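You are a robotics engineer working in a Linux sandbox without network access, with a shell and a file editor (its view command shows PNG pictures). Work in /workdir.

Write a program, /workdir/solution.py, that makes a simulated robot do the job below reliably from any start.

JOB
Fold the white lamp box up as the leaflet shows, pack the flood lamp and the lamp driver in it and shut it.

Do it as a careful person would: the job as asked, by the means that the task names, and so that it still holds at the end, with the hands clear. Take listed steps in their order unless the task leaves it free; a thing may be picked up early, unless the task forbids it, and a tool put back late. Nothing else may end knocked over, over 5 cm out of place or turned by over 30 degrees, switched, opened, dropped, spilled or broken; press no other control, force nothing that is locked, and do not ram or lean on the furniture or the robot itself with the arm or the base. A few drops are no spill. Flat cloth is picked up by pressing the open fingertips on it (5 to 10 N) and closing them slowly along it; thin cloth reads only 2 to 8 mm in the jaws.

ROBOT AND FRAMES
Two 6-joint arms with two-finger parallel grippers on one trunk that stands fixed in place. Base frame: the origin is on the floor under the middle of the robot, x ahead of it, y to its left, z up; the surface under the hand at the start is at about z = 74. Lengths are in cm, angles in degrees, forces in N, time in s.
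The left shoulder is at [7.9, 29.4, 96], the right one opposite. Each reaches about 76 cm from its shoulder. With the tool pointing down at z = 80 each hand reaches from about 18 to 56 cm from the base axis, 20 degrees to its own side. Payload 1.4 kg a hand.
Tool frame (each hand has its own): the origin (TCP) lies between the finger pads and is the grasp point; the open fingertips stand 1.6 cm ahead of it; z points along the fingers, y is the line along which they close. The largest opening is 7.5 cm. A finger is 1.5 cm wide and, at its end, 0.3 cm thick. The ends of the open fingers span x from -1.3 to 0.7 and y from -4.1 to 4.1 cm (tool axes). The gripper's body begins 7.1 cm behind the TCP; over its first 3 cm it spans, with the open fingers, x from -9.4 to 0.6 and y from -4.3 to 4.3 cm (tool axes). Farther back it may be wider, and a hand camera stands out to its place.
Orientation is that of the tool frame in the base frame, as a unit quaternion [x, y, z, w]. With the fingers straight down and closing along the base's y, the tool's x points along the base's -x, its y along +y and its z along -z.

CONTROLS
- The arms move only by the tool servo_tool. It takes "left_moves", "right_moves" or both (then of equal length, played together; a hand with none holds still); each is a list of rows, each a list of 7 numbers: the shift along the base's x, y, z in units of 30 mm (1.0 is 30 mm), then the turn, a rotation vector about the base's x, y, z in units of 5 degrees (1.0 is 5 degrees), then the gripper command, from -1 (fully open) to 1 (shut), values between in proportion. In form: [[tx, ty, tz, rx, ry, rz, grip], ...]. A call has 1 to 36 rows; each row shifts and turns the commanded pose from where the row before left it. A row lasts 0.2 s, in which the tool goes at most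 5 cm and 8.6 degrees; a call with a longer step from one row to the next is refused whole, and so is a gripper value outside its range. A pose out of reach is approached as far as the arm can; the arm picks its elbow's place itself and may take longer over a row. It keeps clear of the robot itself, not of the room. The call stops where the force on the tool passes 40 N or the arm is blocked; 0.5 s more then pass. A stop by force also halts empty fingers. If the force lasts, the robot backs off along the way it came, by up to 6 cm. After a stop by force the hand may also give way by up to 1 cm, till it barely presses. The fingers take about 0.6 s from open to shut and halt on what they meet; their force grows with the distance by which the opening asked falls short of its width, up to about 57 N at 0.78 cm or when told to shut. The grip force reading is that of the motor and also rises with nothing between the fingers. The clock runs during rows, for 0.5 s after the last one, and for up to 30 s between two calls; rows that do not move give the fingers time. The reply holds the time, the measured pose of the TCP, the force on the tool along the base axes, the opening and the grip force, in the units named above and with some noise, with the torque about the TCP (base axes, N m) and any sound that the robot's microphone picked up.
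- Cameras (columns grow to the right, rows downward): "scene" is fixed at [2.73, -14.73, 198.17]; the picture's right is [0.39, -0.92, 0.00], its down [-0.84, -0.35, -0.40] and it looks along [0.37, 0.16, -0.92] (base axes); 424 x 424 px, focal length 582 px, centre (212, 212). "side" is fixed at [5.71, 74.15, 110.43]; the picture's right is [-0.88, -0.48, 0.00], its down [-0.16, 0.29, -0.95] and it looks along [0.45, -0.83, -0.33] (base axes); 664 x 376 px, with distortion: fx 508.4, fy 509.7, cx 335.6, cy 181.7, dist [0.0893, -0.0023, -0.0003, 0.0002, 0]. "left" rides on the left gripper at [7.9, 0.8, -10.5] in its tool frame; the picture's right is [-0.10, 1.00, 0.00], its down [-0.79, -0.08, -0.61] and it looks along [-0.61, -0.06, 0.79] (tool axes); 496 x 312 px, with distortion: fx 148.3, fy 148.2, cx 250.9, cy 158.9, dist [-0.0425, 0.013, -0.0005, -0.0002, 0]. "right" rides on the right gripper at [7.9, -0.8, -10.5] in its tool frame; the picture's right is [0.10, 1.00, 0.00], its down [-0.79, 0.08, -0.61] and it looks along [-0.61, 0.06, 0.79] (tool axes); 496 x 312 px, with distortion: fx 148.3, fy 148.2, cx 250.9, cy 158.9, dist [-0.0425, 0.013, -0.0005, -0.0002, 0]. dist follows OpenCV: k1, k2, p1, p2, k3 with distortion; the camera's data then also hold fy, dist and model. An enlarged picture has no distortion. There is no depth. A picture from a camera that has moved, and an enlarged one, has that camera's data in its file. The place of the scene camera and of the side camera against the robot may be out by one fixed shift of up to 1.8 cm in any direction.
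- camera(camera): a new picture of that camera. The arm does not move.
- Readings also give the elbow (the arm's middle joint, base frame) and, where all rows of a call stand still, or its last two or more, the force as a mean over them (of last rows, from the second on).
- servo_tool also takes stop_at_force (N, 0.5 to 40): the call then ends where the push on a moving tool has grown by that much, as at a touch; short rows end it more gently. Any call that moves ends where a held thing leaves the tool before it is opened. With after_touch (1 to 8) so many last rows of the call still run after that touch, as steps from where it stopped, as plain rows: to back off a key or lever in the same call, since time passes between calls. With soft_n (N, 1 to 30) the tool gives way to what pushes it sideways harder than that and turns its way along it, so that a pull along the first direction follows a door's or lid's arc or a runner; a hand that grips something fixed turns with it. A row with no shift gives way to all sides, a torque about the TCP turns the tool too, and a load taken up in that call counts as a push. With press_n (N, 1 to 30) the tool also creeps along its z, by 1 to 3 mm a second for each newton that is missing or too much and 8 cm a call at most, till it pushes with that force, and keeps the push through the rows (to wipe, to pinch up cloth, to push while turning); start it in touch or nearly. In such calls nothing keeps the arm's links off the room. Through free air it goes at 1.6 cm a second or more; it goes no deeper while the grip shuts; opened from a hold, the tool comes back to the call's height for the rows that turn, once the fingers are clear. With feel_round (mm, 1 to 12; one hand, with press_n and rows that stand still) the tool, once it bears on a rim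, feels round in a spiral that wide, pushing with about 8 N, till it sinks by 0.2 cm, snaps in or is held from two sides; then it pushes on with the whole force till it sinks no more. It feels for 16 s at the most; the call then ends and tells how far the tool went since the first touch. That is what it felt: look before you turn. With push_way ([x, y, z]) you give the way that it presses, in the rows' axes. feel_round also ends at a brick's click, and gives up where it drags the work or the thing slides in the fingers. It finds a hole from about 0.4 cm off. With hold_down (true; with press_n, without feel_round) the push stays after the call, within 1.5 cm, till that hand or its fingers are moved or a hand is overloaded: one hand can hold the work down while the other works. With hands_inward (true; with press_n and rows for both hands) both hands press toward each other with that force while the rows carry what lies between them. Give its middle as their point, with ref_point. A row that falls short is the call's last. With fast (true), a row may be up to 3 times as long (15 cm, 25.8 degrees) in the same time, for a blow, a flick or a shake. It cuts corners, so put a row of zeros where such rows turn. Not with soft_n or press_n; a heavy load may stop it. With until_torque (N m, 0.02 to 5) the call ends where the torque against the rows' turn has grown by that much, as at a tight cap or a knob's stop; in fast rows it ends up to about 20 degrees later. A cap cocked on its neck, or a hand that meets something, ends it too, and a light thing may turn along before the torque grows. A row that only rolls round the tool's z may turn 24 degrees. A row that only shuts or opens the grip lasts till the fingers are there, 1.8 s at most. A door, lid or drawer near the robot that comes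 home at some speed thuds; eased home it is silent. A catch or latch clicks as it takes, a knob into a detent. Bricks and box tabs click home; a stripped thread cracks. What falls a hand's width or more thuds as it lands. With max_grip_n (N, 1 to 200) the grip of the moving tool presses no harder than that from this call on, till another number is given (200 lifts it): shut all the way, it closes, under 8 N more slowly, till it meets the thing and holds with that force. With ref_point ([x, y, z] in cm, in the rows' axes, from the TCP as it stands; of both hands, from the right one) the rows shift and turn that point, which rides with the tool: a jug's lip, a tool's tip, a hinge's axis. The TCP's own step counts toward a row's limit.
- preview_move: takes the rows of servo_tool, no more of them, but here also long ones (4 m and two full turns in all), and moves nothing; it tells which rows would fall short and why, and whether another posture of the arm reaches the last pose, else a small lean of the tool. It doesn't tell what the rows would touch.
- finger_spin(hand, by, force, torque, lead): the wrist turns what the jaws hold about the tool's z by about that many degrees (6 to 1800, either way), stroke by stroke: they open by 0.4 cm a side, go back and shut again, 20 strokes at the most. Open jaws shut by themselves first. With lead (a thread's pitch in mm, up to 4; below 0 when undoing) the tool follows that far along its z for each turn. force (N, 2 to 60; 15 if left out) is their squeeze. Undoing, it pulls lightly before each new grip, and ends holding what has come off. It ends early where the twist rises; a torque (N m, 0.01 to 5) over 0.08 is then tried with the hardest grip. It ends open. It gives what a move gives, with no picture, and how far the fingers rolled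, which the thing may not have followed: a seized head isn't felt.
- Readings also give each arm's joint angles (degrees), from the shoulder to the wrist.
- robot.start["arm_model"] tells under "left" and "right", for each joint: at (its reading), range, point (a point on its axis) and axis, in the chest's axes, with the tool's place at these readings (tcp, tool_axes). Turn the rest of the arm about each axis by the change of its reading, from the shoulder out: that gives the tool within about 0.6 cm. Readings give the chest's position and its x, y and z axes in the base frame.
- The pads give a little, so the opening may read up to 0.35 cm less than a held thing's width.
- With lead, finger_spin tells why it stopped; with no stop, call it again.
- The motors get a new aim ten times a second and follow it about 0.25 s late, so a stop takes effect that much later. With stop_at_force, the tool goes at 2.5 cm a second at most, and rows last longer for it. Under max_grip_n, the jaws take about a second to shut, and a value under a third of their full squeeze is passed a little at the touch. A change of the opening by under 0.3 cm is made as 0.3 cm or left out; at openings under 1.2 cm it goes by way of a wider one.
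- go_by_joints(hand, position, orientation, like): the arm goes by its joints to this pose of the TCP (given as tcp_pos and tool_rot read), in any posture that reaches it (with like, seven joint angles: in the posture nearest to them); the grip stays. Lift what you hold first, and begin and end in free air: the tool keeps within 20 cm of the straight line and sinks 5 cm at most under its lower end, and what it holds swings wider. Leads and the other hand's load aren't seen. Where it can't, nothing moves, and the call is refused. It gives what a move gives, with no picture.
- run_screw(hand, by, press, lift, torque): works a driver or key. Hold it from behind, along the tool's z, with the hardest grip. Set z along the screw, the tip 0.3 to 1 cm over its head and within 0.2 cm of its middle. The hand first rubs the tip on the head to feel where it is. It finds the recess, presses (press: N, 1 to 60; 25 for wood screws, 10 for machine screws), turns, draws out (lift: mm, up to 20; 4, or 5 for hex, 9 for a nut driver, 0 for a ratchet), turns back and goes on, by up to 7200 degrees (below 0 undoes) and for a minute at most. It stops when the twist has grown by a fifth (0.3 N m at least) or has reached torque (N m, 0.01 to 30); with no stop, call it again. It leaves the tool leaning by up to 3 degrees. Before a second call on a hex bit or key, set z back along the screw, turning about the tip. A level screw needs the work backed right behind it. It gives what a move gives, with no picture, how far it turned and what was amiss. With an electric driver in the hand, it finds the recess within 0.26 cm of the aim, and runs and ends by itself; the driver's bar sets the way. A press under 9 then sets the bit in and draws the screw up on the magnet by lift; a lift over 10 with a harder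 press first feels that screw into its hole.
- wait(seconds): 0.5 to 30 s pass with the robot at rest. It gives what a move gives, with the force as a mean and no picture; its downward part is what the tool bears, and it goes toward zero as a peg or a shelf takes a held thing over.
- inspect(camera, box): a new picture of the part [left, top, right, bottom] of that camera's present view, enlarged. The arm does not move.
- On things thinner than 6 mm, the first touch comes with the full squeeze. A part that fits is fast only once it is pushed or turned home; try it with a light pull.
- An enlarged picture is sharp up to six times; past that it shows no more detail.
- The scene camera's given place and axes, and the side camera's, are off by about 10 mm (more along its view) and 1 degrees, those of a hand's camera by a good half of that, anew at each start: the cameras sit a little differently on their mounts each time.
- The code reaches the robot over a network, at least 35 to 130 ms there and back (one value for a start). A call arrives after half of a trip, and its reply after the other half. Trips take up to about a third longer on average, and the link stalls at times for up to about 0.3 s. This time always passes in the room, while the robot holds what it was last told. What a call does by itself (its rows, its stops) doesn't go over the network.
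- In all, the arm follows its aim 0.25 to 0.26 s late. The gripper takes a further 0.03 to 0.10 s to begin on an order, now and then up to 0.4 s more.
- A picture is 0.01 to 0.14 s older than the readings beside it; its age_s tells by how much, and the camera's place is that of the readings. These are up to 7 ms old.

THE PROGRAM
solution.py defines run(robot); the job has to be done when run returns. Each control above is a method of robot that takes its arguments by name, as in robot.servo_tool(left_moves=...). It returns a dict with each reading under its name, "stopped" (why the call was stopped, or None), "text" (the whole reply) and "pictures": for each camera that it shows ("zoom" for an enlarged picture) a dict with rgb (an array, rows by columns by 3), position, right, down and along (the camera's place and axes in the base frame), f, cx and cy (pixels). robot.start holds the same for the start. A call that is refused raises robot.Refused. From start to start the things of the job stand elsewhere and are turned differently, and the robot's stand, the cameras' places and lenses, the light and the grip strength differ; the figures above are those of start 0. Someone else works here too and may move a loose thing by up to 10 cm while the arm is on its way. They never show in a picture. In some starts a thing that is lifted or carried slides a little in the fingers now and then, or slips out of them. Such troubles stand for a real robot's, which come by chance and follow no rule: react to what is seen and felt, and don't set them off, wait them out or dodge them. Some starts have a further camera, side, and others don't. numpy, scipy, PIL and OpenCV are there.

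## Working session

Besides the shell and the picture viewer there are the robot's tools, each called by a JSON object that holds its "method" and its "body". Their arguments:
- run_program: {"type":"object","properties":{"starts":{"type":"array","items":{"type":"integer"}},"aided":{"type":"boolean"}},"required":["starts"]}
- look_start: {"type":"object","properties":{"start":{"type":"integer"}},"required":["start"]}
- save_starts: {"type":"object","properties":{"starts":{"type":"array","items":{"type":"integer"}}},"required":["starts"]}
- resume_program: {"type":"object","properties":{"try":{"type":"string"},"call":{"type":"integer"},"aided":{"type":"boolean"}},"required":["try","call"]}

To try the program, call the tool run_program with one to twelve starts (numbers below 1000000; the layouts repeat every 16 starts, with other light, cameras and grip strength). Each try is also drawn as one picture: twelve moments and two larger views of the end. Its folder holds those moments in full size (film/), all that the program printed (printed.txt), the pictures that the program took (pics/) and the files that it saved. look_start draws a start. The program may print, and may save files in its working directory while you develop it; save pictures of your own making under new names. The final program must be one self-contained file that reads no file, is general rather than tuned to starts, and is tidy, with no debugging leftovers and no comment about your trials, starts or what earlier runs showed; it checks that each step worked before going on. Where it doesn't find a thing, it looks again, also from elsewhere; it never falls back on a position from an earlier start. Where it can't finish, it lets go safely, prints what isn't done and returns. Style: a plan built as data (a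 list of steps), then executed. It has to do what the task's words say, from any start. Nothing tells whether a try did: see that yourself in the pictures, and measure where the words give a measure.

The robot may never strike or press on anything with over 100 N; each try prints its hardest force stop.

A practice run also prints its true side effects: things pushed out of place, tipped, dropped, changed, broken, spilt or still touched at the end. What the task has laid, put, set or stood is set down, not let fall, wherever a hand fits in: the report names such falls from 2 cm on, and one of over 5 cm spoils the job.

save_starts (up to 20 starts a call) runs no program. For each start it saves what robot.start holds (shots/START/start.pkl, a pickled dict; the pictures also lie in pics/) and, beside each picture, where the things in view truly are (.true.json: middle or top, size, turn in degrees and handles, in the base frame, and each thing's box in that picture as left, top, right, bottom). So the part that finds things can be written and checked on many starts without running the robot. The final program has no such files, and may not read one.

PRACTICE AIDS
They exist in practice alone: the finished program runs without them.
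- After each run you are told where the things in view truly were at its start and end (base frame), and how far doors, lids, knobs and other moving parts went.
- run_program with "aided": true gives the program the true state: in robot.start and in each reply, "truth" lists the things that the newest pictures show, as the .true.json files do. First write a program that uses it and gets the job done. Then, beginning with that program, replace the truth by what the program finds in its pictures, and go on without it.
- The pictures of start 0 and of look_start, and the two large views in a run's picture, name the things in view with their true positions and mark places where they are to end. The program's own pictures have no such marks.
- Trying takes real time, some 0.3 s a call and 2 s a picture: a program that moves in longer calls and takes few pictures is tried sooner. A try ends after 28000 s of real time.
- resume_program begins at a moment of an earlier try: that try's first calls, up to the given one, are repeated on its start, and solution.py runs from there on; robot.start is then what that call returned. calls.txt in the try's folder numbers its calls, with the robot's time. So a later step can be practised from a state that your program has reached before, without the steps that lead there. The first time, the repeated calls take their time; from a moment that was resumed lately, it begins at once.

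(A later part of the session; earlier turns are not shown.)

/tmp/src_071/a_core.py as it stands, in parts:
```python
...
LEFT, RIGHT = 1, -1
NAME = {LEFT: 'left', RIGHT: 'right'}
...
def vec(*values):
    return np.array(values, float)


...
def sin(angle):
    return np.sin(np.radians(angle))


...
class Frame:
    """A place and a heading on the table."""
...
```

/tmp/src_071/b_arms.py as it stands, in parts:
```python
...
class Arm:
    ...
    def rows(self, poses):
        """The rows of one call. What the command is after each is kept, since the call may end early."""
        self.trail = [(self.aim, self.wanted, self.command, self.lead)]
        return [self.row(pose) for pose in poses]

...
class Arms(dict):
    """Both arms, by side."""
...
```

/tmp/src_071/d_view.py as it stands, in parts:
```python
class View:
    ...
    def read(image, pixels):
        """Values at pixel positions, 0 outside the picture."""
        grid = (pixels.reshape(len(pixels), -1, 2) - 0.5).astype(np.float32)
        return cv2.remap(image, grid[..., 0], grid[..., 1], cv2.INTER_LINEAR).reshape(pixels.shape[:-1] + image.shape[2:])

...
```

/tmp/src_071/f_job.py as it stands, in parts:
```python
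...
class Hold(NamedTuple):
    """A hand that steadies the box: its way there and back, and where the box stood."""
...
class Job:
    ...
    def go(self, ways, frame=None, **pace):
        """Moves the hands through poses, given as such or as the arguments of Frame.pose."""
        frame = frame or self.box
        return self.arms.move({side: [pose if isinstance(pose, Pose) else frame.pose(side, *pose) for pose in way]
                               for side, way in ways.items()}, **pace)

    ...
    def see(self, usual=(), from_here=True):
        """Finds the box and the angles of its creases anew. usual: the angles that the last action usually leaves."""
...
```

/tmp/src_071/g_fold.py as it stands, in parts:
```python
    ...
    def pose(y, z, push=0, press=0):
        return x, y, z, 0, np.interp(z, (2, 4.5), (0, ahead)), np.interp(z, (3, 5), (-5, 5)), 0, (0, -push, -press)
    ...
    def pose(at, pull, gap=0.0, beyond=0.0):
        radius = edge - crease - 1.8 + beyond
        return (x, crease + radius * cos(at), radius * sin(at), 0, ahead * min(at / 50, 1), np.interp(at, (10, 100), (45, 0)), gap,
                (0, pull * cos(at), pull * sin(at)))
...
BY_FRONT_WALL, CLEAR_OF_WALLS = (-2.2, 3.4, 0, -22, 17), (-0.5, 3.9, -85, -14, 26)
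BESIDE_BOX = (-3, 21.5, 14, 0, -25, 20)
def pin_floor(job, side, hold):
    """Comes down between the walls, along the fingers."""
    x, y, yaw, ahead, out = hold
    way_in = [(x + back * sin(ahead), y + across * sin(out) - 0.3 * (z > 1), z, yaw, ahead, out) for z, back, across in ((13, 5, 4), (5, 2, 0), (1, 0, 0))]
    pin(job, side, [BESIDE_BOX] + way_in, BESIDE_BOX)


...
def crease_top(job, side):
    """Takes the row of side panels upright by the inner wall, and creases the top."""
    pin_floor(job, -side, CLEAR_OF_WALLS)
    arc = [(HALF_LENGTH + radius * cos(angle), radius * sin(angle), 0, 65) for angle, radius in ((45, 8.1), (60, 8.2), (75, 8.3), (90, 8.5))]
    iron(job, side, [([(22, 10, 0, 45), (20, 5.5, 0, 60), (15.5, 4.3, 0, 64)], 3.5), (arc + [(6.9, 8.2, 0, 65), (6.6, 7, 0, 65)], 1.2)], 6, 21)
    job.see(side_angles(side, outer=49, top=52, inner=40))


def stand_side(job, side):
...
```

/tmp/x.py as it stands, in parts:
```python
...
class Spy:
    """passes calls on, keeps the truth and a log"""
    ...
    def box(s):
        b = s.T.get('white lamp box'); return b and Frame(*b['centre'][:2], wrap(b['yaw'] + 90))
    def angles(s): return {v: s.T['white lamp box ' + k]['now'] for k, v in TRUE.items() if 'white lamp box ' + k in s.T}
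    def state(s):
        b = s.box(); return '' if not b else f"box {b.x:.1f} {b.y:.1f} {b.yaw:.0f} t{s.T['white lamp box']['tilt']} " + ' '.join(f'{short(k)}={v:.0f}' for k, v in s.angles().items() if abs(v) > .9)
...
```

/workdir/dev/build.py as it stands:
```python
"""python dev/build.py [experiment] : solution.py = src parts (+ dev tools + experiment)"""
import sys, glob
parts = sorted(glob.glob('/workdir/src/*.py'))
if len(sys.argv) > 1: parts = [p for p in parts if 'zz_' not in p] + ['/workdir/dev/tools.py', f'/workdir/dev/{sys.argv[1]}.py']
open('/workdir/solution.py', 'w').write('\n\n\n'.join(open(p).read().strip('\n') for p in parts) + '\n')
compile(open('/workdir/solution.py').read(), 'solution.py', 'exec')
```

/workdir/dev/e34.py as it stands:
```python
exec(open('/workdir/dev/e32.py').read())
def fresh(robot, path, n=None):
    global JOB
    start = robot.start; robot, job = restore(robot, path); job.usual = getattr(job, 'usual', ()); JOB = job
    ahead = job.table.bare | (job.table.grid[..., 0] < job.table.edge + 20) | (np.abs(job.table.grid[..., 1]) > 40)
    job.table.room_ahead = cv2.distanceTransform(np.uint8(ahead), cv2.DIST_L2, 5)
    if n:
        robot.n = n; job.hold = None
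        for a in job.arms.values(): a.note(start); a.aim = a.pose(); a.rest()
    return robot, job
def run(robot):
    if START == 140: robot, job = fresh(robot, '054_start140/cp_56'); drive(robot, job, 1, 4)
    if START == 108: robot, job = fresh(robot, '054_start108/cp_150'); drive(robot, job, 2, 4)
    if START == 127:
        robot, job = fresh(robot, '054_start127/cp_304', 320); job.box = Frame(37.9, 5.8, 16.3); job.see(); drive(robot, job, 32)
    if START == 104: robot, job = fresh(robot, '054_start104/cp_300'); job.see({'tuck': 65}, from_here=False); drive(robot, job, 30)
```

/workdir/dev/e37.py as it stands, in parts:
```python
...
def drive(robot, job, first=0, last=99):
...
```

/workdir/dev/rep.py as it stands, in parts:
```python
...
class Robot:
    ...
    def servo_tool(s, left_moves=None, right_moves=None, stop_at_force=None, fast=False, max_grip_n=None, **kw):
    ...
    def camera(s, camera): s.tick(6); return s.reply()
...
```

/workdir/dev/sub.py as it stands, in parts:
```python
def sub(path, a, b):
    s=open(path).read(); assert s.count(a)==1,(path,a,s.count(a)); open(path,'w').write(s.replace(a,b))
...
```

{"method": "run_program", "body": {"starts": [239], "aided": true}}

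```text
start 239: the program ran to its end; ended at 355 s after 164 calls; force stops 0; side effects: sales box is still touched; picture: runs/074_start239/film.png
truly, at the start (base frame, cm): white lamp box middle [36.9, -1.8, 74.1], turned -116.0 degrees; flood lamp middle [42.6, 28.4, 75.2], turned -130.0 degrees; white lamp box inside top [37.3, -1.9, 74.2], turned -116.0 degrees; lamp driver middle [55.9, -32.1, 74.9], turned -120.0 degrees; white lamp box front wall middle [29.6, 1.9, 74.1], turned to 0.0 degrees (shut 90.0, open 0.0); white lamp box left front ear middle [34.5, 11.3, 74.1], turned to -0.0 degrees (shut 90.0, open 0.0); white lamp box right front ear middle [25.0, -7.7, 74.1], turned to -0.0 degrees (shut 90.0, open 0.0); white lamp box left outer wall middle [42.2, 8.7, 74.1], turned to -0.0 degrees (shut 90.0, open 0.0); white lamp box left wall top middle [43.6, 11.7, 74.1], turned to -0.0 degrees (shut 90.0, open 0.0); white lamp box right outer wall middle [31.7, -12.2, 74.1], turned to -0.0 degrees (shut 90.0, open 0.0); white lamp box left inner wall middle [45.1, 14.6, 74.1], turned to -0.0 degrees (shut 90.0, open 0.0); white lamp box back wall middle [44.3, -5.4, 74.1], turned to -0.0 degrees (shut 90.0, open 0.0); white lamp box right wall top middle [30.2, -15.2, 74.1], turned to -0.0 degrees (shut 90.0, open 0.0); white lamp box left back ear middle [48.8, 4.1, 74.1], turned to 0.0 degrees (shut 90.0, open 0.0); white lamp box right inner wall middle [28.8, -18.1, 74.1], turned to -0.0 degrees (shut 90.0, open 0.0); white lamp box right back ear middle [39.4, -14.8, 74.1], turned to 0.0 degrees (shut 90.0, open 0.0)
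truly, at the end (base frame, cm): white lamp box middle [38.1, -0.9, 74.1], turned -93.0 degrees; flood lamp middle [40.4, 32.9, 75.2], turned -89.0 degrees; white lamp box inside top [38.5, -0.9, 74.2], turned -93.0 degrees; lamp driver middle [55.9, -32.1, 74.9], turned -120.0 degrees; white lamp box left front ear middle [35.7, 7.6, 77.0], turned to 90.0 degrees (shut 90.0, open 0.0); white lamp box right inner wall middle [37.5, -11.0, 81.0], turned to 46.4 degrees (shut 90.0, open 0.0); white lamp box left back ear middle [41.8, 6.9, 77.2], turned to 97.4 degrees (shut 90.0, open 0.0); white lamp box right wall top middle [37.4, -13.5, 79.0], turned to 50.0 degrees (shut 90.0, open 0.0); white lamp box front wall middle [33.0, -0.6, 77.2], turned to 90.3 degrees (shut 90.0, open 0.0); white lamp box left outer wall middle [38.8, 10.8, 74.1], turned to 0.4 degrees (shut 90.0, open 0.0); white lamp box back wall middle [43.5, -1.2, 77.2], turned to 83.9 degrees (shut 90.0, open 0.0); white lamp box right front ear middle [34.8, -9.0, 77.0], turned to 93.4 degrees (shut 90.0, open 0.0); white lamp box right outer wall middle [37.5, -11.5, 76.4], turned to 48.8 degrees (shut 90.0, open 0.0); white lamp box right lid wing middle [43.9, -11.3, 85.3], turned to -0.0 degrees (shut 90.0, open 0.0); white lamp box right back ear middle [40.8, -9.7, 77.2], turned to 83.6 degrees (shut 90.0, open 0.0); white lamp box left wall top middle [38.9, 14.1, 74.1], turned to 0.2 degrees (shut 90.0, open 0.0)
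truly, parts that move: white lamp box front wall turns from 90 (shut) to 0 (open) degrees: 0 at the start, -0.1 to 152 on the way, 90.3 at the end; white lamp box left front ear turns from 90 (shut) to 0 (open) degrees: -0 at the start, -26.4 to 160.9 on the way, 90 at the end; white lamp box right front ear turns from 90 (shut) to 0 (open) degrees: -0 at the start, -26.4 to 170.5 on the way, 93.4 at the end; white lamp box left outer wall turns from 90 (shut) to 0 (open) degrees: -0 at the start, -0 to 0.4 on the way, 0.4 at the end; white lamp box left wall top turns from 90 (shut) to 0 (open) degrees: -0 at the start, -0 to 0.4 on the way, 0.2 at the end; white lamp box right outer wall turns from 90 (shut) to 0 (open) degrees: -0 at the start, -0.1 to 90.5 on the way, 48.8 at the end; white lamp box left inner wall turns from 90 (shut) to 0 (open) degrees: -0 at the start, -0.1 to -0 on the way, -0.1 at the end; white lamp box back wall turns from 90 (shut) to 0 (open) degrees: -0 at the start, -0 to 152.9 on the way, 83.9 at the end
```

```bash
cd /workdir; grep -A10 "DO 17" runs/074_start239/log.txt | cut -c1-200 | sed 's/front=.*rbe=[0-9]* //'; ls runs/074_start239/cp_* | tr '\n' ' '; grep "CP after 16" runs/074_start239/log.txt | cut -c1-40
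python - <<'E'
exec(open('/workdir/dev/sub.py').read())
sub('/workdir/src/g_fold.py','''    """Takes the row of side panels upright by the inner wall, and creases the top."""
    pin_floor(job, -side, CLEAR_OF_WALLS)
''','''    """Takes the row of side panels upright by the inner wall, and creases the top.

    Where the inner wall has bent already and the top has not, the fingers drag the top over harder.
    """
    pin_floor(job, -side, CLEAR_OF_WALLS)
    push = 6 if job.angles[f'{NAME[side]} top'] + job.angles[f'{NAME[side]} inner'] < 40 else RETRY_PUSH
''')
sub('/workdir/src/g_fold.py','(6.6, 7, 0, 65)], 1.2)], 6, 21)','(6.6, 7, 0, 65)], 1.2)], push, 21)')
E
cp=$(grep "CP after 16" runs/074_start239/log.txt | cut -d: -f1)
cat > dev/e38.py <<E
exec(open('/workdir/dev/e34.py').read())
RETRY_PUSH = 6
def run(robot):
    robot, job = fresh(robot, '074_start239/cp_$cp', 164)
    job.go({LEFT: [(-0.7, 3.9, 5, -85, -14, 26), (-1.7, 5.6, 13, -85, -14, 26), BESIDE_BOX]}, step=3)
    job.angles.update({'right outer': 50, 'right top': 2, 'right inner': 59})
    job.see(); drive(robot, job, 17, 20)
E
python dev/build.py e38
```

```text
157:337s DO 17 crease the top of the right side wall
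158:343s   r[ -2.4 -15.5   3.9]e[-0.7  0.  -0.4]F[0 0 1] box 38.1 -0.9 -3 t0 ro=41 rt=1 ri=16
159:346s   r[-1.4 -6.4  7.5]e[0.3 0.2 0.5]F[-1 -2  3] box 38.1 -0.9 -3 t0 ro=90 rt=14 ri=52
160:348s   r[-1.9 -6.4  5.3]e[-0.1  0.2 -0.8]F[ 3  0 18] box 38.1 -0.9 -3 t0 ro=88 rt=79 ri=51
162:355s   r[ -1.8 -10.9   9. ]e[-0.1  0.1  0. ]F[ 0  2 -2] box 38.1 -0.9 -3 t0 ro=49 rt=50 ri=46
164:355s SAW (38.7,-0.6,-2.7) err -0.2 -0.1 -0.6 0.000/0.87
164:355s SEE box 38.1 -0.9 -3 t0 ro=49 rt=50 ri=46
164:355s CP after 17 box 38.1 -0.9 -3 t0 ro=49 rt=50 ri=46
164:355s ALL DONE box 38.1 -0.9 -3 t0 ro=49 rt=50 ri=46
runs/074_start239/cp_107.pkl runs/074_start239/cp_112.pkl runs/074_start239/cp_123.pkl runs/074_start239/cp_128.pkl runs/074_start239/cp_139.pkl runs/074_start239/cp_144.pkl runs/074_start239/cp_151.pkl runs/074_start239/cp_157.pkl runs/074_start239/cp_164.pkl runs/074_start239/cp_32.pkl runs/074_start239/cp_49.pkl runs/074_start239/cp_61.pkl runs/074_start239/cp_67.pkl runs/074_start239/cp_80.pkl runs/074_start239/cp_91.pkl runs/074_start239/cp_97.pkl 157:337s CP after 16 box 38.1 -0.9 -3 t0
```

{"method": "resume_program", "body": {"try": "072_start239", "call": 164, "aided": true}}

```text
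start 239: the program ran to its end; ended at 434 s after 34 calls; force stops 0; side effects: none; picture: runs/075_start239/film.png
truly, at the start (base frame, cm): white lamp box middle [36.9, -1.8, 74.1], turned -116.0 degrees; flood lamp middle [42.6, 28.4, 75.2], turned -130.0 degrees; white lamp box inside top [37.3, -1.9, 74.2], turned -116.0 degrees; lamp driver middle [55.9, -32.1, 74.9], turned -120.0 degrees; white lamp box front wall middle [29.6, 1.9, 74.1], turned to 0.0 degrees (shut 90.0, open 0.0); white lamp box left front ear middle [34.5, 11.3, 74.1], turned to -0.0 degrees (shut 90.0, open 0.0); white lamp box right front ear middle [25.0, -7.7, 74.1], turned to -0.0 degrees (shut 90.0, open 0.0); white lamp box left outer wall middle [42.2, 8.7, 74.1], turned to -0.0 degrees (shut 90.0, open 0.0); white lamp box left wall top middle [43.6, 11.7, 74.1], turned to -0.0 degrees (shut 90.0, open 0.0); white lamp box right outer wall middle [31.7, -12.2, 74.1], turned to -0.0 degrees (shut 90.0, open 0.0); white lamp box left inner wall middle [45.1, 14.6, 74.1], turned to -0.0 degrees (shut 90.0, open 0.0); white lamp box back wall middle [44.3, -5.4, 74.1], turned to -0.0 degrees (shut 90.0, open 0.0); white lamp box right wall top middle [30.2, -15.2, 74.1], turned to -0.0 degrees (shut 90.0, open 0.0); white lamp box left back ear middle [48.8, 4.1, 74.1], turned to 0.0 degrees (shut 90.0, open 0.0); white lamp box right inner wall middle [28.8, -18.1, 74.1], turned to -0.0 degrees (shut 90.0, open 0.0); white lamp box right back ear middle [39.4, -14.8, 74.1], turned to 0.0 degrees (shut 90.0, open 0.0)
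truly, at the end (base frame, cm): white lamp box middle [38.9, -0.5, 74.1], turned -91.0 degrees; flood lamp middle [40.3, 32.9, 75.2], turned -89.0 degrees; white lamp box inside top [39.3, -0.5, 74.2], turned -91.0 degrees; lamp driver middle [55.9, -32.1, 74.9], turned -120.0 degrees; white lamp box right inner wall middle [38.8, -12.2, 82.0], turned to 60.2 degrees (shut 90.0, open 0.0); white lamp box right wall top middle [38.7, -13.2, 79.1], turned to 1.5 degrees (shut 90.0, open 0.0); white lamp box left inner wall middle [39.2, 17.8, 74.1], turned to -0.1 degrees (shut 90.0, open 0.0); white lamp box right lid wing middle [45.5, -10.6, 85.2], turned to -0.3 degrees (shut 90.0, open 0.0); white lamp box left lid wing middle [45.8, 9.5, 85.2], turned to 0.3 degrees (shut 90.0, open 0.0); white lamp box left wall top middle [39.2, 14.6, 74.1], turned to 0.1 degrees (shut 90.0, open 0.0); white lamp box right outer wall middle [38.8, -11.0, 76.5], turned to 50.2 degrees (shut 90.0, open 0.0); white lamp box left front ear middle [36.2, 8.3, 77.0], turned to 80.6 degrees (shut 90.0, open 0.0); white lamp box right front ear middle [35.9, -8.6, 77.0], turned to 93.8 degrees (shut 90.0, open 0.0); white lamp box left outer wall middle [39.1, 11.2, 74.1], turned to 0.0 degrees (shut 90.0, open 0.0); white lamp box right back ear middle [42.1, -9.1, 77.3], turned to 83.2 degrees (shut 90.0, open 0.0); white lamp box left back ear middle [42.4, 7.6, 77.3], turned to 97.0 degrees (shut 90.0, open 0.0)
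truly, parts that move: white lamp box front wall turns from 90 (shut) to 0 (open) degrees: 0 at the start, 0 to 90 on the way, 89.7 at the end; white lamp box left front ear turns from 90 (shut) to 0 (open) degrees: -0 at the start, -0 to 87.7 on the way, 80.6 at the end; white lamp box right front ear turns from 90 (shut) to 0 (open) degrees: -0 at the start, -0 to 94 on the way, 93.8 at the end; white lamp box left outer wall turns from 90 (shut) to 0 (open) degrees: -0 at the start, -0 to 0.6 on the way, 0 at the end; white lamp box left wall top turns from 90 (shut) to 0 (open) degrees: -0 at the start, -0 to 0.1 on the way, 0.1 at the end; white lamp box right outer wall turns from 90 (shut) to 0 (open) degrees: -0 at the start, -0 to 90.2 on the way, 50.2 at the end; white lamp box left inner wall turns from 90 (shut) to 0 (open) degrees: -0 at the start, -0.1 to -0 on the way, -0.1 at the end; white lamp box back wall turns from 90 (shut) to 0 (open) degrees: -0 at the start, -0 to 82.7 on the way, 81.9 at the end
```

```bash
cd /workdir; cut -c1-200 runs/075_start239/log.txt | sed 's/front=.*rbe=[0-9]* //' | head -60
```

```text
165:360s   l[-9.1 26.   9.5]e[-5.9  4.7 -4.5]F[1 1 0] box 36.8 0.6 -2 t0 ro=50 rt=2 ri=52
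167:360s SAW (37.5,0.8,-1.8) err -0.0 -0.1 -0.7 0.000/0.86
167:360s SEE box 36.8 0.6 -2 t0 ro=50 rt=2 ri=52
167:360s DO 17 set the box square before the robot
170:369s   r[-6.2 -3.3  7.8]e[-0.6 -0.5 -0.2]F[0 0 1] l[-4.7 33.1 16.2]e[-0.1  0.1  0.2]F[-2 -1  0] box 36.8 0.6 -2 t0 ro=50 rt=2 ri=52
171:372s   r[-5.5 -2.7  3.8]e[ 0.1  0.1 -0.2]F[0 0 4] box 36.3 0.7 -2 t0 ro=50 rt=1 ri=52
172:376s   r[-2.1 -3.7  9.3]e[0.3 0.3 0.3]F[ 0  0 -1] box 38.9 -0.5 -1 t0 ro=49 rt=1 ri=52
173:379s   r[ -3.2 -17.1  12.9]e[-0.2 -0.2 -0.1]F[1 0 0] l[-5.9 22.9 15.9]e[ 0.3 -0.  -0.1]F[1 0 0] box 38.9 -0.5 -1 t0 ro=49 rt=1 ri=52
175:379s SAW (39.7,-0.3,-0.5) err 0.0 -0.1 -0.5 0.000/0.71
175:379s SEE box 38.9 -0.5 -1 t0 ro=49 rt=1 ri=52
175:379s DO 17 crease the top of the right side wall
176:385s   l[-1.4  4.   4.8]e[-0.4  0.4 -0.2]F[0 0 0] r[ -2.8 -21.4  14. ]e[0.2 0.1 0. ]F[2 0 1] box 38.9 -0.5 -1 t0 ro=49 rt=1 ri=52
177:386s   l[-0.8  3.9  0.8]e[-0.3  0.  -0.2]F[0 0 0] box 38.9 -0.5 -1 t0 ro=49 rt=1 ri=52
178:388s   l[-0.8  4.   0. ]e[-0.3  0.1 -0.2]F[ 0 -1 15] box 38.9 -0.5 -1 t0 ro=49 rt=1 ri=52
180:388s SAW (39.5,-0.3,-0.2) err -0.2 -0.1 -0.2 0.000/0.76
180:388s SEE box 38.9 -0.5 -1 t0 ro=49 rt=1 ri=52
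181:393s   r[ -2.2 -15.5   3.6]e[-0.5 -0.  -0.7]F[ 0 -1  1] box 38.9 -0.5 -1 t0 ro=49 rt=1 ri=52
182:396s   r[-1.6 -6.6  7.2]e[0.1 0.  0.2]F[ 0 -1  1] box 38.9 -0.5 -1 t0 ro=80 rt=6 ri=82
183:398s   r[-2.3 -6.6  5.4]e[-0.6  0.  -0.7]F[ 0 -4 23] box 38.9 -0.5 -1 t0 ro=79 rt=14 ri=100
185:405s   r[ -1.7 -11.    9.1]e[ 0.  -0.   0.1]F[ 0  0 -2] box 38.9 -0.5 -1 t0 ro=54 rt=2 ri=59
187:405s SAW (39.5,-0.2,-0.3) err -0.2 -0.0 -0.3 0.000/0.83
187:405s SEE box 38.9 -0.5 -1 t0 ro=53 rt=2 ri=60
187:405s DO 17 crease the top of the right side wall
188:411s   r[ -2.1 -15.6   4. ]e[-0.4 -0.1 -0.3]F[0 0 1] box 38.9 -0.5 -1 t0 ro=50 rt=2 ri=57
189:414s   r[-1.5 -6.5  7.4]e[0.2 0.1 0.4]F[-1 -1  2] box 38.9 -0.5 -1 t0 ro=79 rt=5 ri=84
190:417s   r[-2.3 -6.4  5.4]e[-0.6  0.2 -0.7]F[ 0  0 23] box 38.9 -0.5 -1 t0 ro=79 rt=9 ri=103
192:423s   r[ -1.7 -11.    8.9]e[ 0.   0.  -0.1]F[ 1  0 -2] box 38.9 -0.5 -1 t0 ro=53 rt=2 ri=62
194:423s SAW (39.5,-0.2,-0.3) err -0.2 -0.0 -0.2 0.000/0.85
194:423s SEE box 38.9 -0.5 -1 t0 ro=53 rt=2 ri=63
195:431s   l[-3.1 21.3 13.8]e[-0.4 -0.1 -0.2]F[ 0 -1  0] box 38.9 -0.5 -1 t0 ro=53 rt=2 ri=63
196:434s   l[-7.6 24.2 16. ]e[0. 0. 0.]F[-1  1 -1] r[ -7.2 -23.6  16.1]e[0.2 0.2 0.1]F[-2 -2  0] box 38.9 -0.5 -1 t0 ro=50 rt=2 ri=60
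198:434s SAW (39.5,-0.1,-0.3) err -0.2 0.0 -0.3 0.000/0.74
198:434s SEE box 38.9 -0.5 -1 t0 ro=50 rt=2 ri=60
198:434s FAILED 17 crease the top of the right side wall could not crease the top of the right side wall box 38.9 -0.5 -1 t0 ro=50 rt=2 ri=60
198:434s CP failed box 38.9 -0.5 -1 t0 ro=50 rt=2 ri=60
```

```bash
cd /workdir; sed -i 's/RETRY_PUSH = 6/RETRY_PUSH = 13/' dev/e38.py; python dev/build.py e38
```

```text
(no output)
```

{"method": "resume_program", "body": {"try": "072_start239", "call": 164, "aided": true}}

```text
start 239: the program ran to its end; ended at 434 s after 34 calls; force stops 0; side effects: none; picture: runs/076_start239/film.png
truly, at the start (base frame, cm): white lamp box middle [36.9, -1.8, 74.1], turned -116.0 degrees; flood lamp middle [42.6, 28.4, 75.2], turned -130.0 degrees; white lamp box inside top [37.3, -1.9, 74.2], turned -116.0 degrees; lamp driver middle [55.9, -32.1, 74.9], turned -120.0 degrees; white lamp box front wall middle [29.6, 1.9, 74.1], turned to 0.0 degrees (shut 90.0, open 0.0); white lamp box left front ear middle [34.5, 11.3, 74.1], turned to -0.0 degrees (shut 90.0, open 0.0); white lamp box right front ear middle [25.0, -7.7, 74.1], turned to -0.0 degrees (shut 90.0, open 0.0); white lamp box left outer wall middle [42.2, 8.7, 74.1], turned to -0.0 degrees (shut 90.0, open 0.0); white lamp box left wall top middle [43.6, 11.7, 74.1], turned to -0.0 degrees (shut 90.0, open 0.0); white lamp box right outer wall middle [31.7, -12.2, 74.1], turned to -0.0 degrees (shut 90.0, open 0.0); white lamp box left inner wall middle [45.1, 14.6, 74.1], turned to -0.0 degrees (shut 90.0, open 0.0); white lamp box back wall middle [44.3, -5.4, 74.1], turned to -0.0 degrees (shut 90.0, open 0.0); white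 lamp box right wall top middle [30.2, -15.2, 74.1], turned to -0.0 degrees (shut 90.0, open 0.0); white lamp box left back ear middle [48.8, 4.1, 74.1], turned to 0.0 degrees (shut 90.0, open 0.0); white lamp box right inner wall middle [28.8, -18.1, 74.1], turned to -0.0 degrees (shut 90.0, open 0.0); white lamp box right back ear middle [39.4, -14.8, 74.1], turned to 0.0 degrees (shut 90.0, open 0.0)
truly, at the end (base frame, cm): white lamp box middle [39.0, -0.4, 74.1], turned -91.0 degrees; flood lamp middle [40.3, 32.9, 75.2], turned -89.0 degrees; white lamp box inside top [39.4, -0.5, 74.2], turned -91.0 degrees; lamp driver middle [55.9, -32.1, 74.9], turned -120.0 degrees; white lamp box right inner wall middle [38.9, -12.3, 82.1], turned to 57.9 degrees (shut 90.0, open 0.0); white lamp box right wall top middle [38.9, -13.2, 79.1], turned to 1.5 degrees (shut 90.0, open 0.0); white lamp box left inner wall middle [39.2, 17.8, 74.1], turned to -0.1 degrees (shut 90.0, open 0.0); white lamp box right lid wing middle [45.7, -10.6, 85.2], turned to -0.3 degrees (shut 90.0, open 0.0); white lamp box left lid wing middle [46.0, 9.5, 85.2], turned to 0.3 degrees (shut 90.0, open 0.0); white lamp box left wall top middle [39.2, 14.6, 74.1], turned to 0.1 degrees (shut 90.0, open 0.0); white lamp box right outer wall middle [38.9, -11.0, 76.5], turned to 50.1 degrees (shut 90.0, open 0.0); white lamp box left front ear middle [36.2, 8.3, 77.1], turned to 80.9 degrees (shut 90.0, open 0.0); white lamp box right front ear middle [36.0, -8.6, 77.1], turned to 93.8 degrees (shut 90.0, open 0.0); white lamp box left outer wall middle [39.2, 11.3, 74.1], turned to 0.1 degrees (shut 90.0, open 0.0); white lamp box right back ear middle [42.3, -9.1, 77.3], turned to 83.2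 degrees (shut 90.0, open 0.0); white lamp box left back ear middle [42.5, 7.6, 77.3], turned to 97.1 degrees (shut 90.0, open 0.0)
truly, parts that move: white lamp box front wall turns from 90 (shut) to 0 (open) degrees: 0 at the start, 0 to 90 on the way, 88.6 at the end; white lamp box left front ear turns from 90 (shut) to 0 (open) degrees: -0 at the start, -0 to 87.7 on the way, 80.9 at the end; white lamp box right front ear turns from 90 (shut) to 0 (open) degrees: -0 at the start, -0 to 94 on the way, 93.8 at the end; white lamp box left outer wall turns from 90 (shut) to 0 (open) degrees: -0 at the start, -0 to 0.6 on the way, 0.1 at the end; white lamp box left wall top turns from 90 (shut) to 0 (open) degrees: -0 at the start, -0 to 0.1 on the way, 0.1 at the end; white lamp box right outer wall turns from 90 (shut) to 0 (open) degrees: -0 at the start, -0 to 90.2 on the way, 50.1 at the end; white lamp box left inner wall turns from 90 (shut) to 0 (open) degrees: -0 at the start, -0.1 to -0 on the way, -0.1 at the end; white lamp box back wall turns from 90 (shut) to 0 (open) degrees: -0 at the start, -0 to 82.7 on the way, 81.3 at the end
```

```bash
cd /workdir; cut -c1-200 runs/076_start239/log.txt | sed 's/front=.*rbe=[0-9]* //' | sed -n '11,50p'
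```

```text
175:379s DO 17 crease the top of the right side wall
176:386s   l[-1.3  4.   4.9]e[-0.4  0.4 -0.1]F[0 0 0] r[ -2.8 -21.4  14.1]e[0.2 0.1 0.1]F[2 0 1] box 39.0 -0.5 0 t0 ro=50 rt=1 ri=52
177:387s   l[-0.8  3.9  0.9]e[-0.3 -0.  -0.1]F[0 0 0] box 39.0 -0.5 0 t0 ro=50 rt=1 ri=52
178:389s   l[-0.8  4.   0. ]e[-0.3  0.1 -0.2]F[ 0  0 15] box 39.0 -0.5 0 t0 ro=50 rt=1 ri=52
180:389s SAW (39.6,-0.3,0.1) err -0.1 -0.1 -0.8 0.000/0.77
180:389s SEE box 39.0 -0.5 0 t0 ro=50 rt=1 ri=52
181:393s   r[ -2.2 -15.5   3.7]e[-0.5 -0.  -0.6]F[-1  0  2] box 39.0 -0.5 0 t0 ro=50 rt=1 ri=52
182:396s   r[-1.5 -6.6  7.3]e[0.2 0.  0.3]F[ 0 -1  1] box 39.0 -0.5 0 t0 ro=81 rt=6 ri=81
183:398s   r[-2.9 -5.2  5.6]e[-1.2  1.4 -0.5]F[ 3 -1 18] box 39.0 -0.5 0 t0 ro=88 rt=12 ri=94
185:405s   r[ -1.6 -11.    9.2]e[ 0.1 -0.   0.2]F[ 1  0 -1] box 39.0 -0.5 -1 t0 ro=54 rt=2 ri=57
187:405s SAW (39.6,-0.2,-0.0) err -0.2 -0.1 0.1 0.000/0.83
187:405s SEE box 39.0 -0.5 -1 t0 ro=55 rt=2 ri=57
187:405s DO 17 crease the top of the right side wall
188:411s   r[ -1.6 -15.7   4.4]e[ 0.1 -0.2  0.1]F[0 0 1] box 39.0 -0.5 -1 t0 ro=50 rt=2 ri=55
189:414s   r[-1.5 -6.5  7.4]e[0.2 0.1 0.4]F[0 0 1] box 39.0 -0.5 -1 t0 ro=80 rt=6 ri=82
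190:416s   r[-3.1 -5.3  5.6]e[-1.4  1.3 -0.5]F[ 3 -2 19] box 39.0 -0.5 -1 t0 ro=85 rt=12 ri=100
192:424s   r[ -1.9 -11.    9. ]e[-0.2 -0.   0. ]F[ 1  0 -2] box 39.0 -0.5 -1 t0 ro=53 rt=2 ri=60
194:424s SAW (39.6,-0.2,-0.1) err -0.2 -0.1 -0.0 0.001/0.84
194:424s SEE box 39.0 -0.4 -1 t0 ro=53 rt=2 ri=60
195:431s   l[-3.2 21.4 13.9]e[-0.4 -0.1 -0.1]F[1 0 0] box 39.0 -0.4 -1 t0 ro=54 rt=2 ri=60
196:434s   l[-7.8 24.2 16.1]e[-0.1  0.   0.1]F[-2  1 -1] r[ -7.7 -23.8  16.2]e[-0.1  0.   0.2]F[-2 -2  0] box 39.0 -0.4 -1 t0 ro=50 rt=2 ri=58
198:434s SAW (39.7,-0.1,-0.2) err -0.1 -0.1 -0.1 0.000/0.73
198:434s SEE box 39.0 -0.4 -1 t0 ro=50 rt=2 ri=58
198:434s FAILED 17 crease the top of the right side wall could not crease the top of the right side wall box 39.0 -0.4 -1 t0 ro=50 rt=2 ri=58
198:434s CP failed box 39.0 -0.4 -1 t0 ro=50 rt=2 ri=58
```

```bash
cd /workdir; cp /tmp/src_071/g_fold.py src/g_fold.py; diff -r /tmp/src_071 src && echo same
cat > dev/e38.py <<E
exec(open('/workdir/dev/e34.py').read())
def run(robot):
    robot, job = fresh(robot, '074_start239/cp_157', 164)
    job.box = Frame(38.5, -0.6, -4.6)
    pin = job.arms[LEFT]; pin.aim = pin.aim._replace(push=vec(0, 0, -15)); pin.rows([pin.aim])
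    job.hold = HOLD(job)
    job.angles.update({'right outer': 50, 'right top': 2, 'right inner': 59})
    job.see(); drive(robot, job, 18, 20)
def HOLD(job):
    x, y, yaw, ahead, out = CLEAR_OF_WALLS
    way_in = [BESIDE_BOX] + [(x + back * sin(ahead), y + across * sin(out) - 0.3 * (z > 1), z, yaw, ahead, out) for z, back, across in ((13, 5, 4), (5, 2, 0), (1, 0, 0))]
    return Hold(LEFT, way_in, [job.box.pose(LEFT, *p) for p in way_in[::-1]], job.box)
E
python dev/build.py e38
```

```text
same
```

{"method": "resume_program", "body": {"try": "072_start239", "call": 164, "aided": true}}

```text
start 239: the program ran to its end; ended at 489 s after 68 calls; force stops 0; side effects: none; picture: runs/077_start239/film.png
truly, at the start (base frame, cm): white lamp box middle [36.9, -1.8, 74.1], turned -116.0 degrees; flood lamp middle [42.6, 28.4, 75.2], turned -130.0 degrees; white lamp box inside top [37.3, -1.9, 74.2], turned -116.0 degrees; lamp driver middle [55.9, -32.1, 74.9], turned -120.0 degrees; white lamp box front wall middle [29.6, 1.9, 74.1], turned to 0.0 degrees (shut 90.0, open 0.0); white lamp box left front ear middle [34.5, 11.3, 74.1], turned to -0.0 degrees (shut 90.0, open 0.0); white lamp box right front ear middle [25.0, -7.7, 74.1], turned to -0.0 degrees (shut 90.0, open 0.0); white lamp box left outer wall middle [42.2, 8.7, 74.1], turned to -0.0 degrees (shut 90.0, open 0.0); white lamp box left wall top middle [43.6, 11.7, 74.1], turned to -0.0 degrees (shut 90.0, open 0.0); white lamp box right outer wall middle [31.7, -12.2, 74.1], turned to -0.0 degrees (shut 90.0, open 0.0); white lamp box left inner wall middle [45.1, 14.6, 74.1], turned to -0.0 degrees (shut 90.0, open 0.0); white lamp box back wall middle [44.3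, -5.4, 74.1], turned to -0.0 degrees (shut 90.0, open 0.0); white lamp box right wall top middle [30.2, -15.2, 74.1], turned to -0.0 degrees (shut 90.0, open 0.0); white lamp box left back ear middle [48.8, 4.1, 74.1], turned to 0.0 degrees (shut 90.0, open 0.0); white lamp box right inner wall middle [28.8, -18.1, 74.1], turned to -0.0 degrees (shut 90.0, open 0.0); white lamp box right back ear middle [39.4, -14.8, 74.1], turned to 0.0 degrees (shut 90.0, open 0.0)
truly, at the end (base frame, cm): white lamp box middle [37.9, -0.8, 74.1], turned -95.0 degrees; flood lamp middle [40.3, 32.9, 75.2], turned -89.0 degrees; white lamp box inside top [38.3, -0.8, 74.2], turned -95.0 degrees; lamp driver middle [55.9, -32.1, 74.9], turned -120.0 degrees; white lamp box right wall top middle [36.9, -13.2, 79.2], turned to 32.2 degrees (shut 90.0, open 0.0); white lamp box right inner wall middle [37.1, -10.5, 80.7], turned to 72.2 degrees (shut 90.0, open 0.0); white lamp box right lid wing middle [43.9, -11.4, 85.2], turned to -0.3 degrees (shut 90.0, open 0.0); white lamp box left inner wall middle [39.4, 17.4, 74.2], turned to -0.1 degrees (shut 90.0, open 0.0); white lamp box right outer wall middle [37.1, -11.3, 76.5], turned to 51.6 degrees (shut 90.0, open 0.0); white lamp box left wall top middle [39.2, 14.2, 74.1], turned to 0.1 degrees (shut 90.0, open 0.0); white lamp box right front ear middle [34.4, -8.9, 77.0], turned to 89.5 degrees (shut 90.0, open 0.0); white lamp box left lid wing middle [45.5, 8.7, 85.2], turned to 0.3 degrees (shut 90.0, open 0.0); white lamp box left front ear middle [35.7, 7.8, 77.0], turned to 87.6 degrees (shut 90.0, open 0.0); white lamp box right back ear middle [40.5, -9.6, 77.3], turned to 83.2 degrees (shut 90.0, open 0.0); white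 lamp box left outer wall middle [38.9, 10.9, 74.1], turned to 0.4 degrees (shut 90.0, open 0.0); white lamp box left back ear middle [41.9, 7.0, 77.3], turned to 97.2 degrees (shut 90.0, open 0.0)
truly, parts that move: white lamp box front wall turns from 90 (shut) to 0 (open) degrees: 0 at the start, 0 to 90 on the way, 89.8 at the end; white lamp box left front ear turns from 90 (shut) to 0 (open) degrees: -0 at the start, -0 to 87.7 on the way, 87.6 at the end; white lamp box right front ear turns from 90 (shut) to 0 (open) degrees: -0 at the start, -0 to 94 on the way, 89.5 at the end; white lamp box left outer wall turns from 90 (shut) to 0 (open) degrees: -0 at the start, -0 to 0.6 on the way, 0.4 at the end; white lamp box left wall top turns from 90 (shut) to 0 (open) degrees: -0 at the start, -0 to 0.1 on the way, 0.1 at the end; white lamp box right outer wall turns from 90 (shut) to 0 (open) degrees: -0 at the start, -0 to 90.4 on the way, 51.6 at the end; white lamp box left inner wall turns from 90 (shut) to 0 (open) degrees: -0 at the start, -0.1 to -0 on the way, -0.1 at the end; white lamp box back wall turns from 90 (shut) to 0 (open) degrees: -0 at the start, -0 to 82.7 on the way, 81.5 at the end
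```

```bash
cd /workdir; cut -c1-200 runs/077_start239/log.txt | sed 's/front=.*rbe=[0-9]* //' | head -70
```

```text
166:0s SAW (38.5,-0.5,-4.1) err -0.2 -0.1 -0.0 0.000/0.87
166:0s SEE box 37.9 -0.8 -5 t0 ro=56 rt=2 ri=54
166:0s DO 18 roll the right side wall over the ears
168:360s   r[ -1.6 -14.5   7.8]e[0.1 0.1 0.1]F[-1  0  0] box 37.9 -0.8 -5 t0 ro=50 rt=2 ri=52
169:362s   r[-1.7 -7.6  5.3]e[0.  0.  0.3]F[0 0 2] box 37.9 -0.8 -5 t0 ro=85 rt=4 ri=69
170:366s   r[-1.4 -7.7  3. ]e[0.3 0.3 0.2]F[-2 -1  0] box 37.9 -0.8 -5 t0 ro=90 rt=35 ri=131
171:367s   r[-1.5 -8.2  3.2]e[0.2 0.2 0.2]F[ 2  3 -1] box 37.9 -0.8 -5 t0 ro=90 rt=51 ri=126
172:369s   r[-1.5 -8.2  3.1]e[0.2 0.1 0.1]F[1 2 0] box 37.9 -0.8 -5 t0 ro=90 rt=53 ri=126
173:371s   r[-1.7 -8.3  3. ]e[0.  0.1 0. ]F[ 1  1 18] box 37.9 -0.8 -5 t0 ro=90 rt=54 ri=125
174:373s   r[-1.9 -8.4  2.9]e[-0.2 -0.  -0.1]F[ 0  1 21] box 37.9 -0.8 -5 t0 ro=90 rt=55 ri=125
175:375s   r[-2.  -8.6  2.7]e[-0.4 -0.2 -0.3]F[ 0  1 24] box 37.9 -0.8 -5 t0 ro=90 rt=56 ri=124
176:376s   r[-2.3 -8.7  2.1]e[-0.6 -0.3 -0.9]F[ 1  1 26] box 37.9 -0.8 -5 t0 ro=90 rt=56 ri=123
177:377s   r[-2.3 -8.7  2. ]e[-0.6 -0.4 -1. ]F[-3 -1 30] box 37.9 -0.8 -5 t0 ro=90 rt=57 ri=123
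179:382s   r[-1.1 -7.5  3.2]e[0.7 0.8 0.4]F[ 1  1 -1] box 37.9 -0.8 -5 t0 ro=89 rt=42 ri=108
180:385s   r[ -3.  -21.5  14.1]e[ 0.  -0.   0.1]F[2 0 0] box 37.9 -0.8 -5 t0 ro=89 rt=32 ri=108
182:385s SAW (38.5,-0.5,-3.8) err -0.2 -0.0 0.3 ro-37 ri-42 0.000/0.81
182:385s SEE box 37.9 -0.8 -5 t0 ro=89 rt=32 ri=108
182:385s DO 18 roll the right side wall over the ears
183:391s   r[ -1.7 -14.6   7.7]e[0. 0. 0.]F[-1  0  0] box 37.9 -0.8 -5 t0 ro=52 rt=32 ri=72
184:393s   r[-1.6 -7.7  4.9]e[ 0.1 -0.1 -0.1]F[-1 -1  2] box 37.9 -0.8 -5 t0 ro=78 rt=31 ri=72
185:398s   r[-1.6 -7.6  2.9]e[0.1 0.3 0.1]F[-1  0  0] box 37.9 -0.8 -5 t0 ro=90 rt=46 ri=120
186:400s   r[-1.6 -8.2  3. ]e[ 0.1  0.1 -0. ]F[ 2  2 -2] box 37.9 -0.8 -5 t0 ro=90 rt=53 ri=126
187:401s   r[-1.6 -8.2  3. ]e[0.1 0.1 0. ]F[2 2 0] box 37.9 -0.8 -5 t0 ro=90 rt=54 ri=126
188:403s   r[-1.8 -8.3  2.9]e[-0.1  0.1 -0.1]F[ 1  1 16] box 37.9 -0.8 -5 t0 ro=90 rt=54 ri=125
189:405s   r[-1.9 -8.4  2.8]e[-0.2 -0.  -0.2]F[ 0  1 20] box 37.9 -0.8 -5 t0 ro=90 rt=55 ri=125
190:407s   r[-2.1 -8.6  2.7]e[-0.5 -0.2 -0.3]F[-1  0 24] box 37.9 -0.8 -5 t0 ro=90 rt=56 ri=124
191:408s   r[-2.4 -8.7  2. ]e[-0.7 -0.3 -1. ]F[ 0  1 25] box 37.9 -0.8 -5 t0 ro=90 rt=56 ri=123
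192:410s   r[-2.4 -8.7  1.9]e[-0.8 -0.4 -1.1]F[-2 -1 29] box 37.9 -0.8 -5 t0 ro=90 rt=57 ri=123
194:414s   r[-1.5 -7.8  3. ]e[0.2 0.6 0.2]F[-1  0 -1] box 37.9 -0.8 -5 t0 ro=89 rt=44 ri=112
195:417s   r[ -3.1 -21.7  13.9]e[-0.1 -0.2 -0.1]F[0 0 0] box 37.9 -0.8 -5 t0 ro=89 rt=32 ri=112
197:417s SAW (38.5,-0.5,-3.7) err -0.2 -0.0 0.3 ro-37 ri-45 0.000/0.81
197:417s SEE box 37.9 -0.8 -5 t0 ro=89 rt=32 ri=112
197:417s DO 18 roll the right side wall over the ears
198:423s   r[ -1.6 -14.6   7.7]e[0.1 0.  0. ]F[0 0 0] box 37.9 -0.8 -5 t0 ro=52 rt=32 ri=72
199:425s   r[-1.6 -7.7  5. ]e[ 0.1 -0.1  0.1]F[-1 -1  1] box 37.9 -0.8 -5 t0 ro=80 rt=32 ri=72
200:429s   r[-1.7 -7.7  2.7]e[ 0.   0.2 -0.1]F[ 0 -1  0] box 37.9 -0.8 -5 t0 ro=90 rt=47 ri=120
201:430s   r[-1.6 -8.2  2.8]e[ 0.1  0.2 -0.2]F[ 2  1 -2] box 37.9 -0.8 -5 t0 ro=90 rt=53 ri=125
202:432s   r[-1.6 -8.2  2.9]e[ 0.1  0.1 -0.1]F[ 2  2 -1] box 37.9 -0.8 -5 t0 ro=90 rt=54 ri=126
203:434s   r[-1.8 -8.3  2.7]e[-0.1  0.1 -0.3]F[ 0  1 13] box 37.9 -0.8 -5 t0 ro=90 rt=54 ri=125
204:436s   r[-1.9 -8.4  2.7]e[-0.2 -0.  -0.3]F[ 0  1 17] box 37.9 -0.8 -5 t0 ro=90 rt=55 ri=125
205:437s   r[-2.2 -8.6  2.5]e[-0.5 -0.2 -0.5]F[ 0  2 20] box 37.9 -0.8 -5 t0 ro=90 rt=55 ri=124
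206:438s   r[-2.4 -8.7  2.1]e[-0.7 -0.3 -0.9]F[ 1  1 26] box 37.9 -0.8 -5 t0 ro=90 rt=56 ri=123
207:440s   r[-2.4 -8.7  2. ]e[-0.8 -0.3 -1. ]F[-2  0 30] box 37.9 -0.8 -5 t0 ro=90 rt=57 ri=123
209:444s   r[-1.4 -7.8  3.2]e[0.3 0.5 0.4]F[ 1  1 -1] box 37.9 -0.8 -5 t0 ro=89 rt=43 ri=113
210:447s   r[ -2.9 -21.8  14. ]e[ 0.1 -0.4 -0. ]F[ 1  1 -1] box 37.9 -0.8 -5 t0 ro=89 rt=32 ri=113
212:447s SAW (38.5,-0.5,-3.7) err -0.2 -0.0 0.3 lfe-5 ro-37 ri-45 0.000/0.81
212:447s SEE box 37.9 -0.8 -5 t0 ro=89 rt=32 ri=113
212:447s DO 18 roll the right side wall over the ears
213:454s   r[ -1.9 -14.6   7.6]e[-0.2  0.1 -0. ]F[1 0 1] box 37.9 -0.8 -5 t0 ro=52 rt=32 ri=72
214:456s   r[-1.6 -7.6  5.1]e[ 0.1 -0.1  0.1]F[-1 -2  1] box 37.9 -0.8 -5 t0 ro=80 rt=32 ri=72
215:460s   r[-1.7 -7.7  2.9]e[0.1 0.3 0.1]F[0 0 0] box 37.9 -0.8 -5 t0 ro=90 rt=47 ri=119
216:461s   r[-1.5 -8.2  2.9]e[ 0.2  0.2 -0.1]F[ 2  2 -3] box 37.9 -0.8 -5 t0 ro=90 rt=53 ri=125
217:463s   r[-1.5 -8.2  2.9]e[ 0.2  0.2 -0.1]F[2 3 0] box 37.9 -0.8 -5 t0 ro=90 rt=54 ri=126
218:465s   r[-1.8 -8.3  2.8]e[-0.1  0.1 -0.2]F[ 0  0 13] box 37.9 -0.8 -5 t0 ro=90 rt=54 ri=125
219:467s   r[-1.9 -8.3  2.7]e[-0.2  0.  -0.3]F[ 0  1 18] box 37.9 -0.8 -5 t0 ro=90 rt=55 ri=125
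220:468s   r[-2.1 -8.5  2.6]e[-0.4 -0.2 -0.4]F[ 0  0 22] box 37.9 -0.8 -5 t0 ro=90 rt=55 ri=124
221:470s   r[-2.3 -8.7  2.2]e[-0.6 -0.3 -0.8]F[ 1  1 26] box 37.9 -0.8 -5 t0 ro=90 rt=56 ri=124
222:471s   r[-2.3 -8.7  2.1]e[-0.7 -0.3 -0.9]F[-2  0 30] box 37.9 -0.8 -5 t0 ro=90 rt=56 ri=123
224:475s   r[-1.8 -8.   3.1]e[-0.1  0.4  0.3]F[ 0  1 -2] box 37.9 -0.8 -5 t0 ro=89 rt=44 ri=115
225:478s   r[ -3.  -21.7  14.1]e[ 0.  -0.2  0.1]F[1 0 1] box 37.9 -0.8 -5 t0 ro=89 rt=32 ri=115
227:478s SAW (38.5,-0.5,-3.8) err -0.2 -0.1 0.3 lfe-5 ro-37 ri-48 0.001/0.81
227:478s SEE box 37.9 -0.8 -5 t0 ro=89 rt=32 ri=115
228:486s   l[-2.3 21.3 13.8]e[ 0.4 -0.2 -0.2]F[1 0 0] box 37.9 -0.8 -5 t0 ro=52 rt=32 ri=72
230:488s   l[-8. 24. 16.]e[ 0.1 -0.1 -0. ]F[-1  1  0] r[ -4.8 -23.8  16.1]e[0.1 0.1 0.1]F[-1  0  0] box 37.9 -0.8 -5 t0 ro=52 rt=32 ri=72
232:488s SAW (38.5,-0.6,-4.3) err -0.2 -0.1 -0.2 ri-5 0.000/0.77
232:488s SEE box 37.9 -0.8 -5 t0 ro=52 rt=32 ri=72
232:488s FAILED 18 roll the right side wall over the ears could not roll the right side wall over the ears box 37.9 -0.8 -5 t0 ro=52 rt=32 ri=72
232:488s CP failed box 37.9 -0.8 -5 t0 ro=52 rt=32 ri=72
```

```bash
cd /workdir; cat > dev/e39.py <<'E'
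def run(robot):
    robot = Spy(robot); arms = Arms(robot)
    robot.camera(camera='scene'); robot.camera(camera='right'); box = robot.box()
    for k in range(7):
        r = robot.servo_tool(right_moves=[[0, 0, -0.1, 0, 0, 0, 1], [0, 0, 0, 0, 0, 0, 1], [0, 0, 0, 0, 0, 0, 1]])
        robot.camera(camera='scene'); robot.camera(camera='right')
        print(k, r['right_wrist_force'], r['right_tcp_pos'], robot.state().split('rbe')[1])
E
python dev/build.py e39
```

```text
(no output)
```

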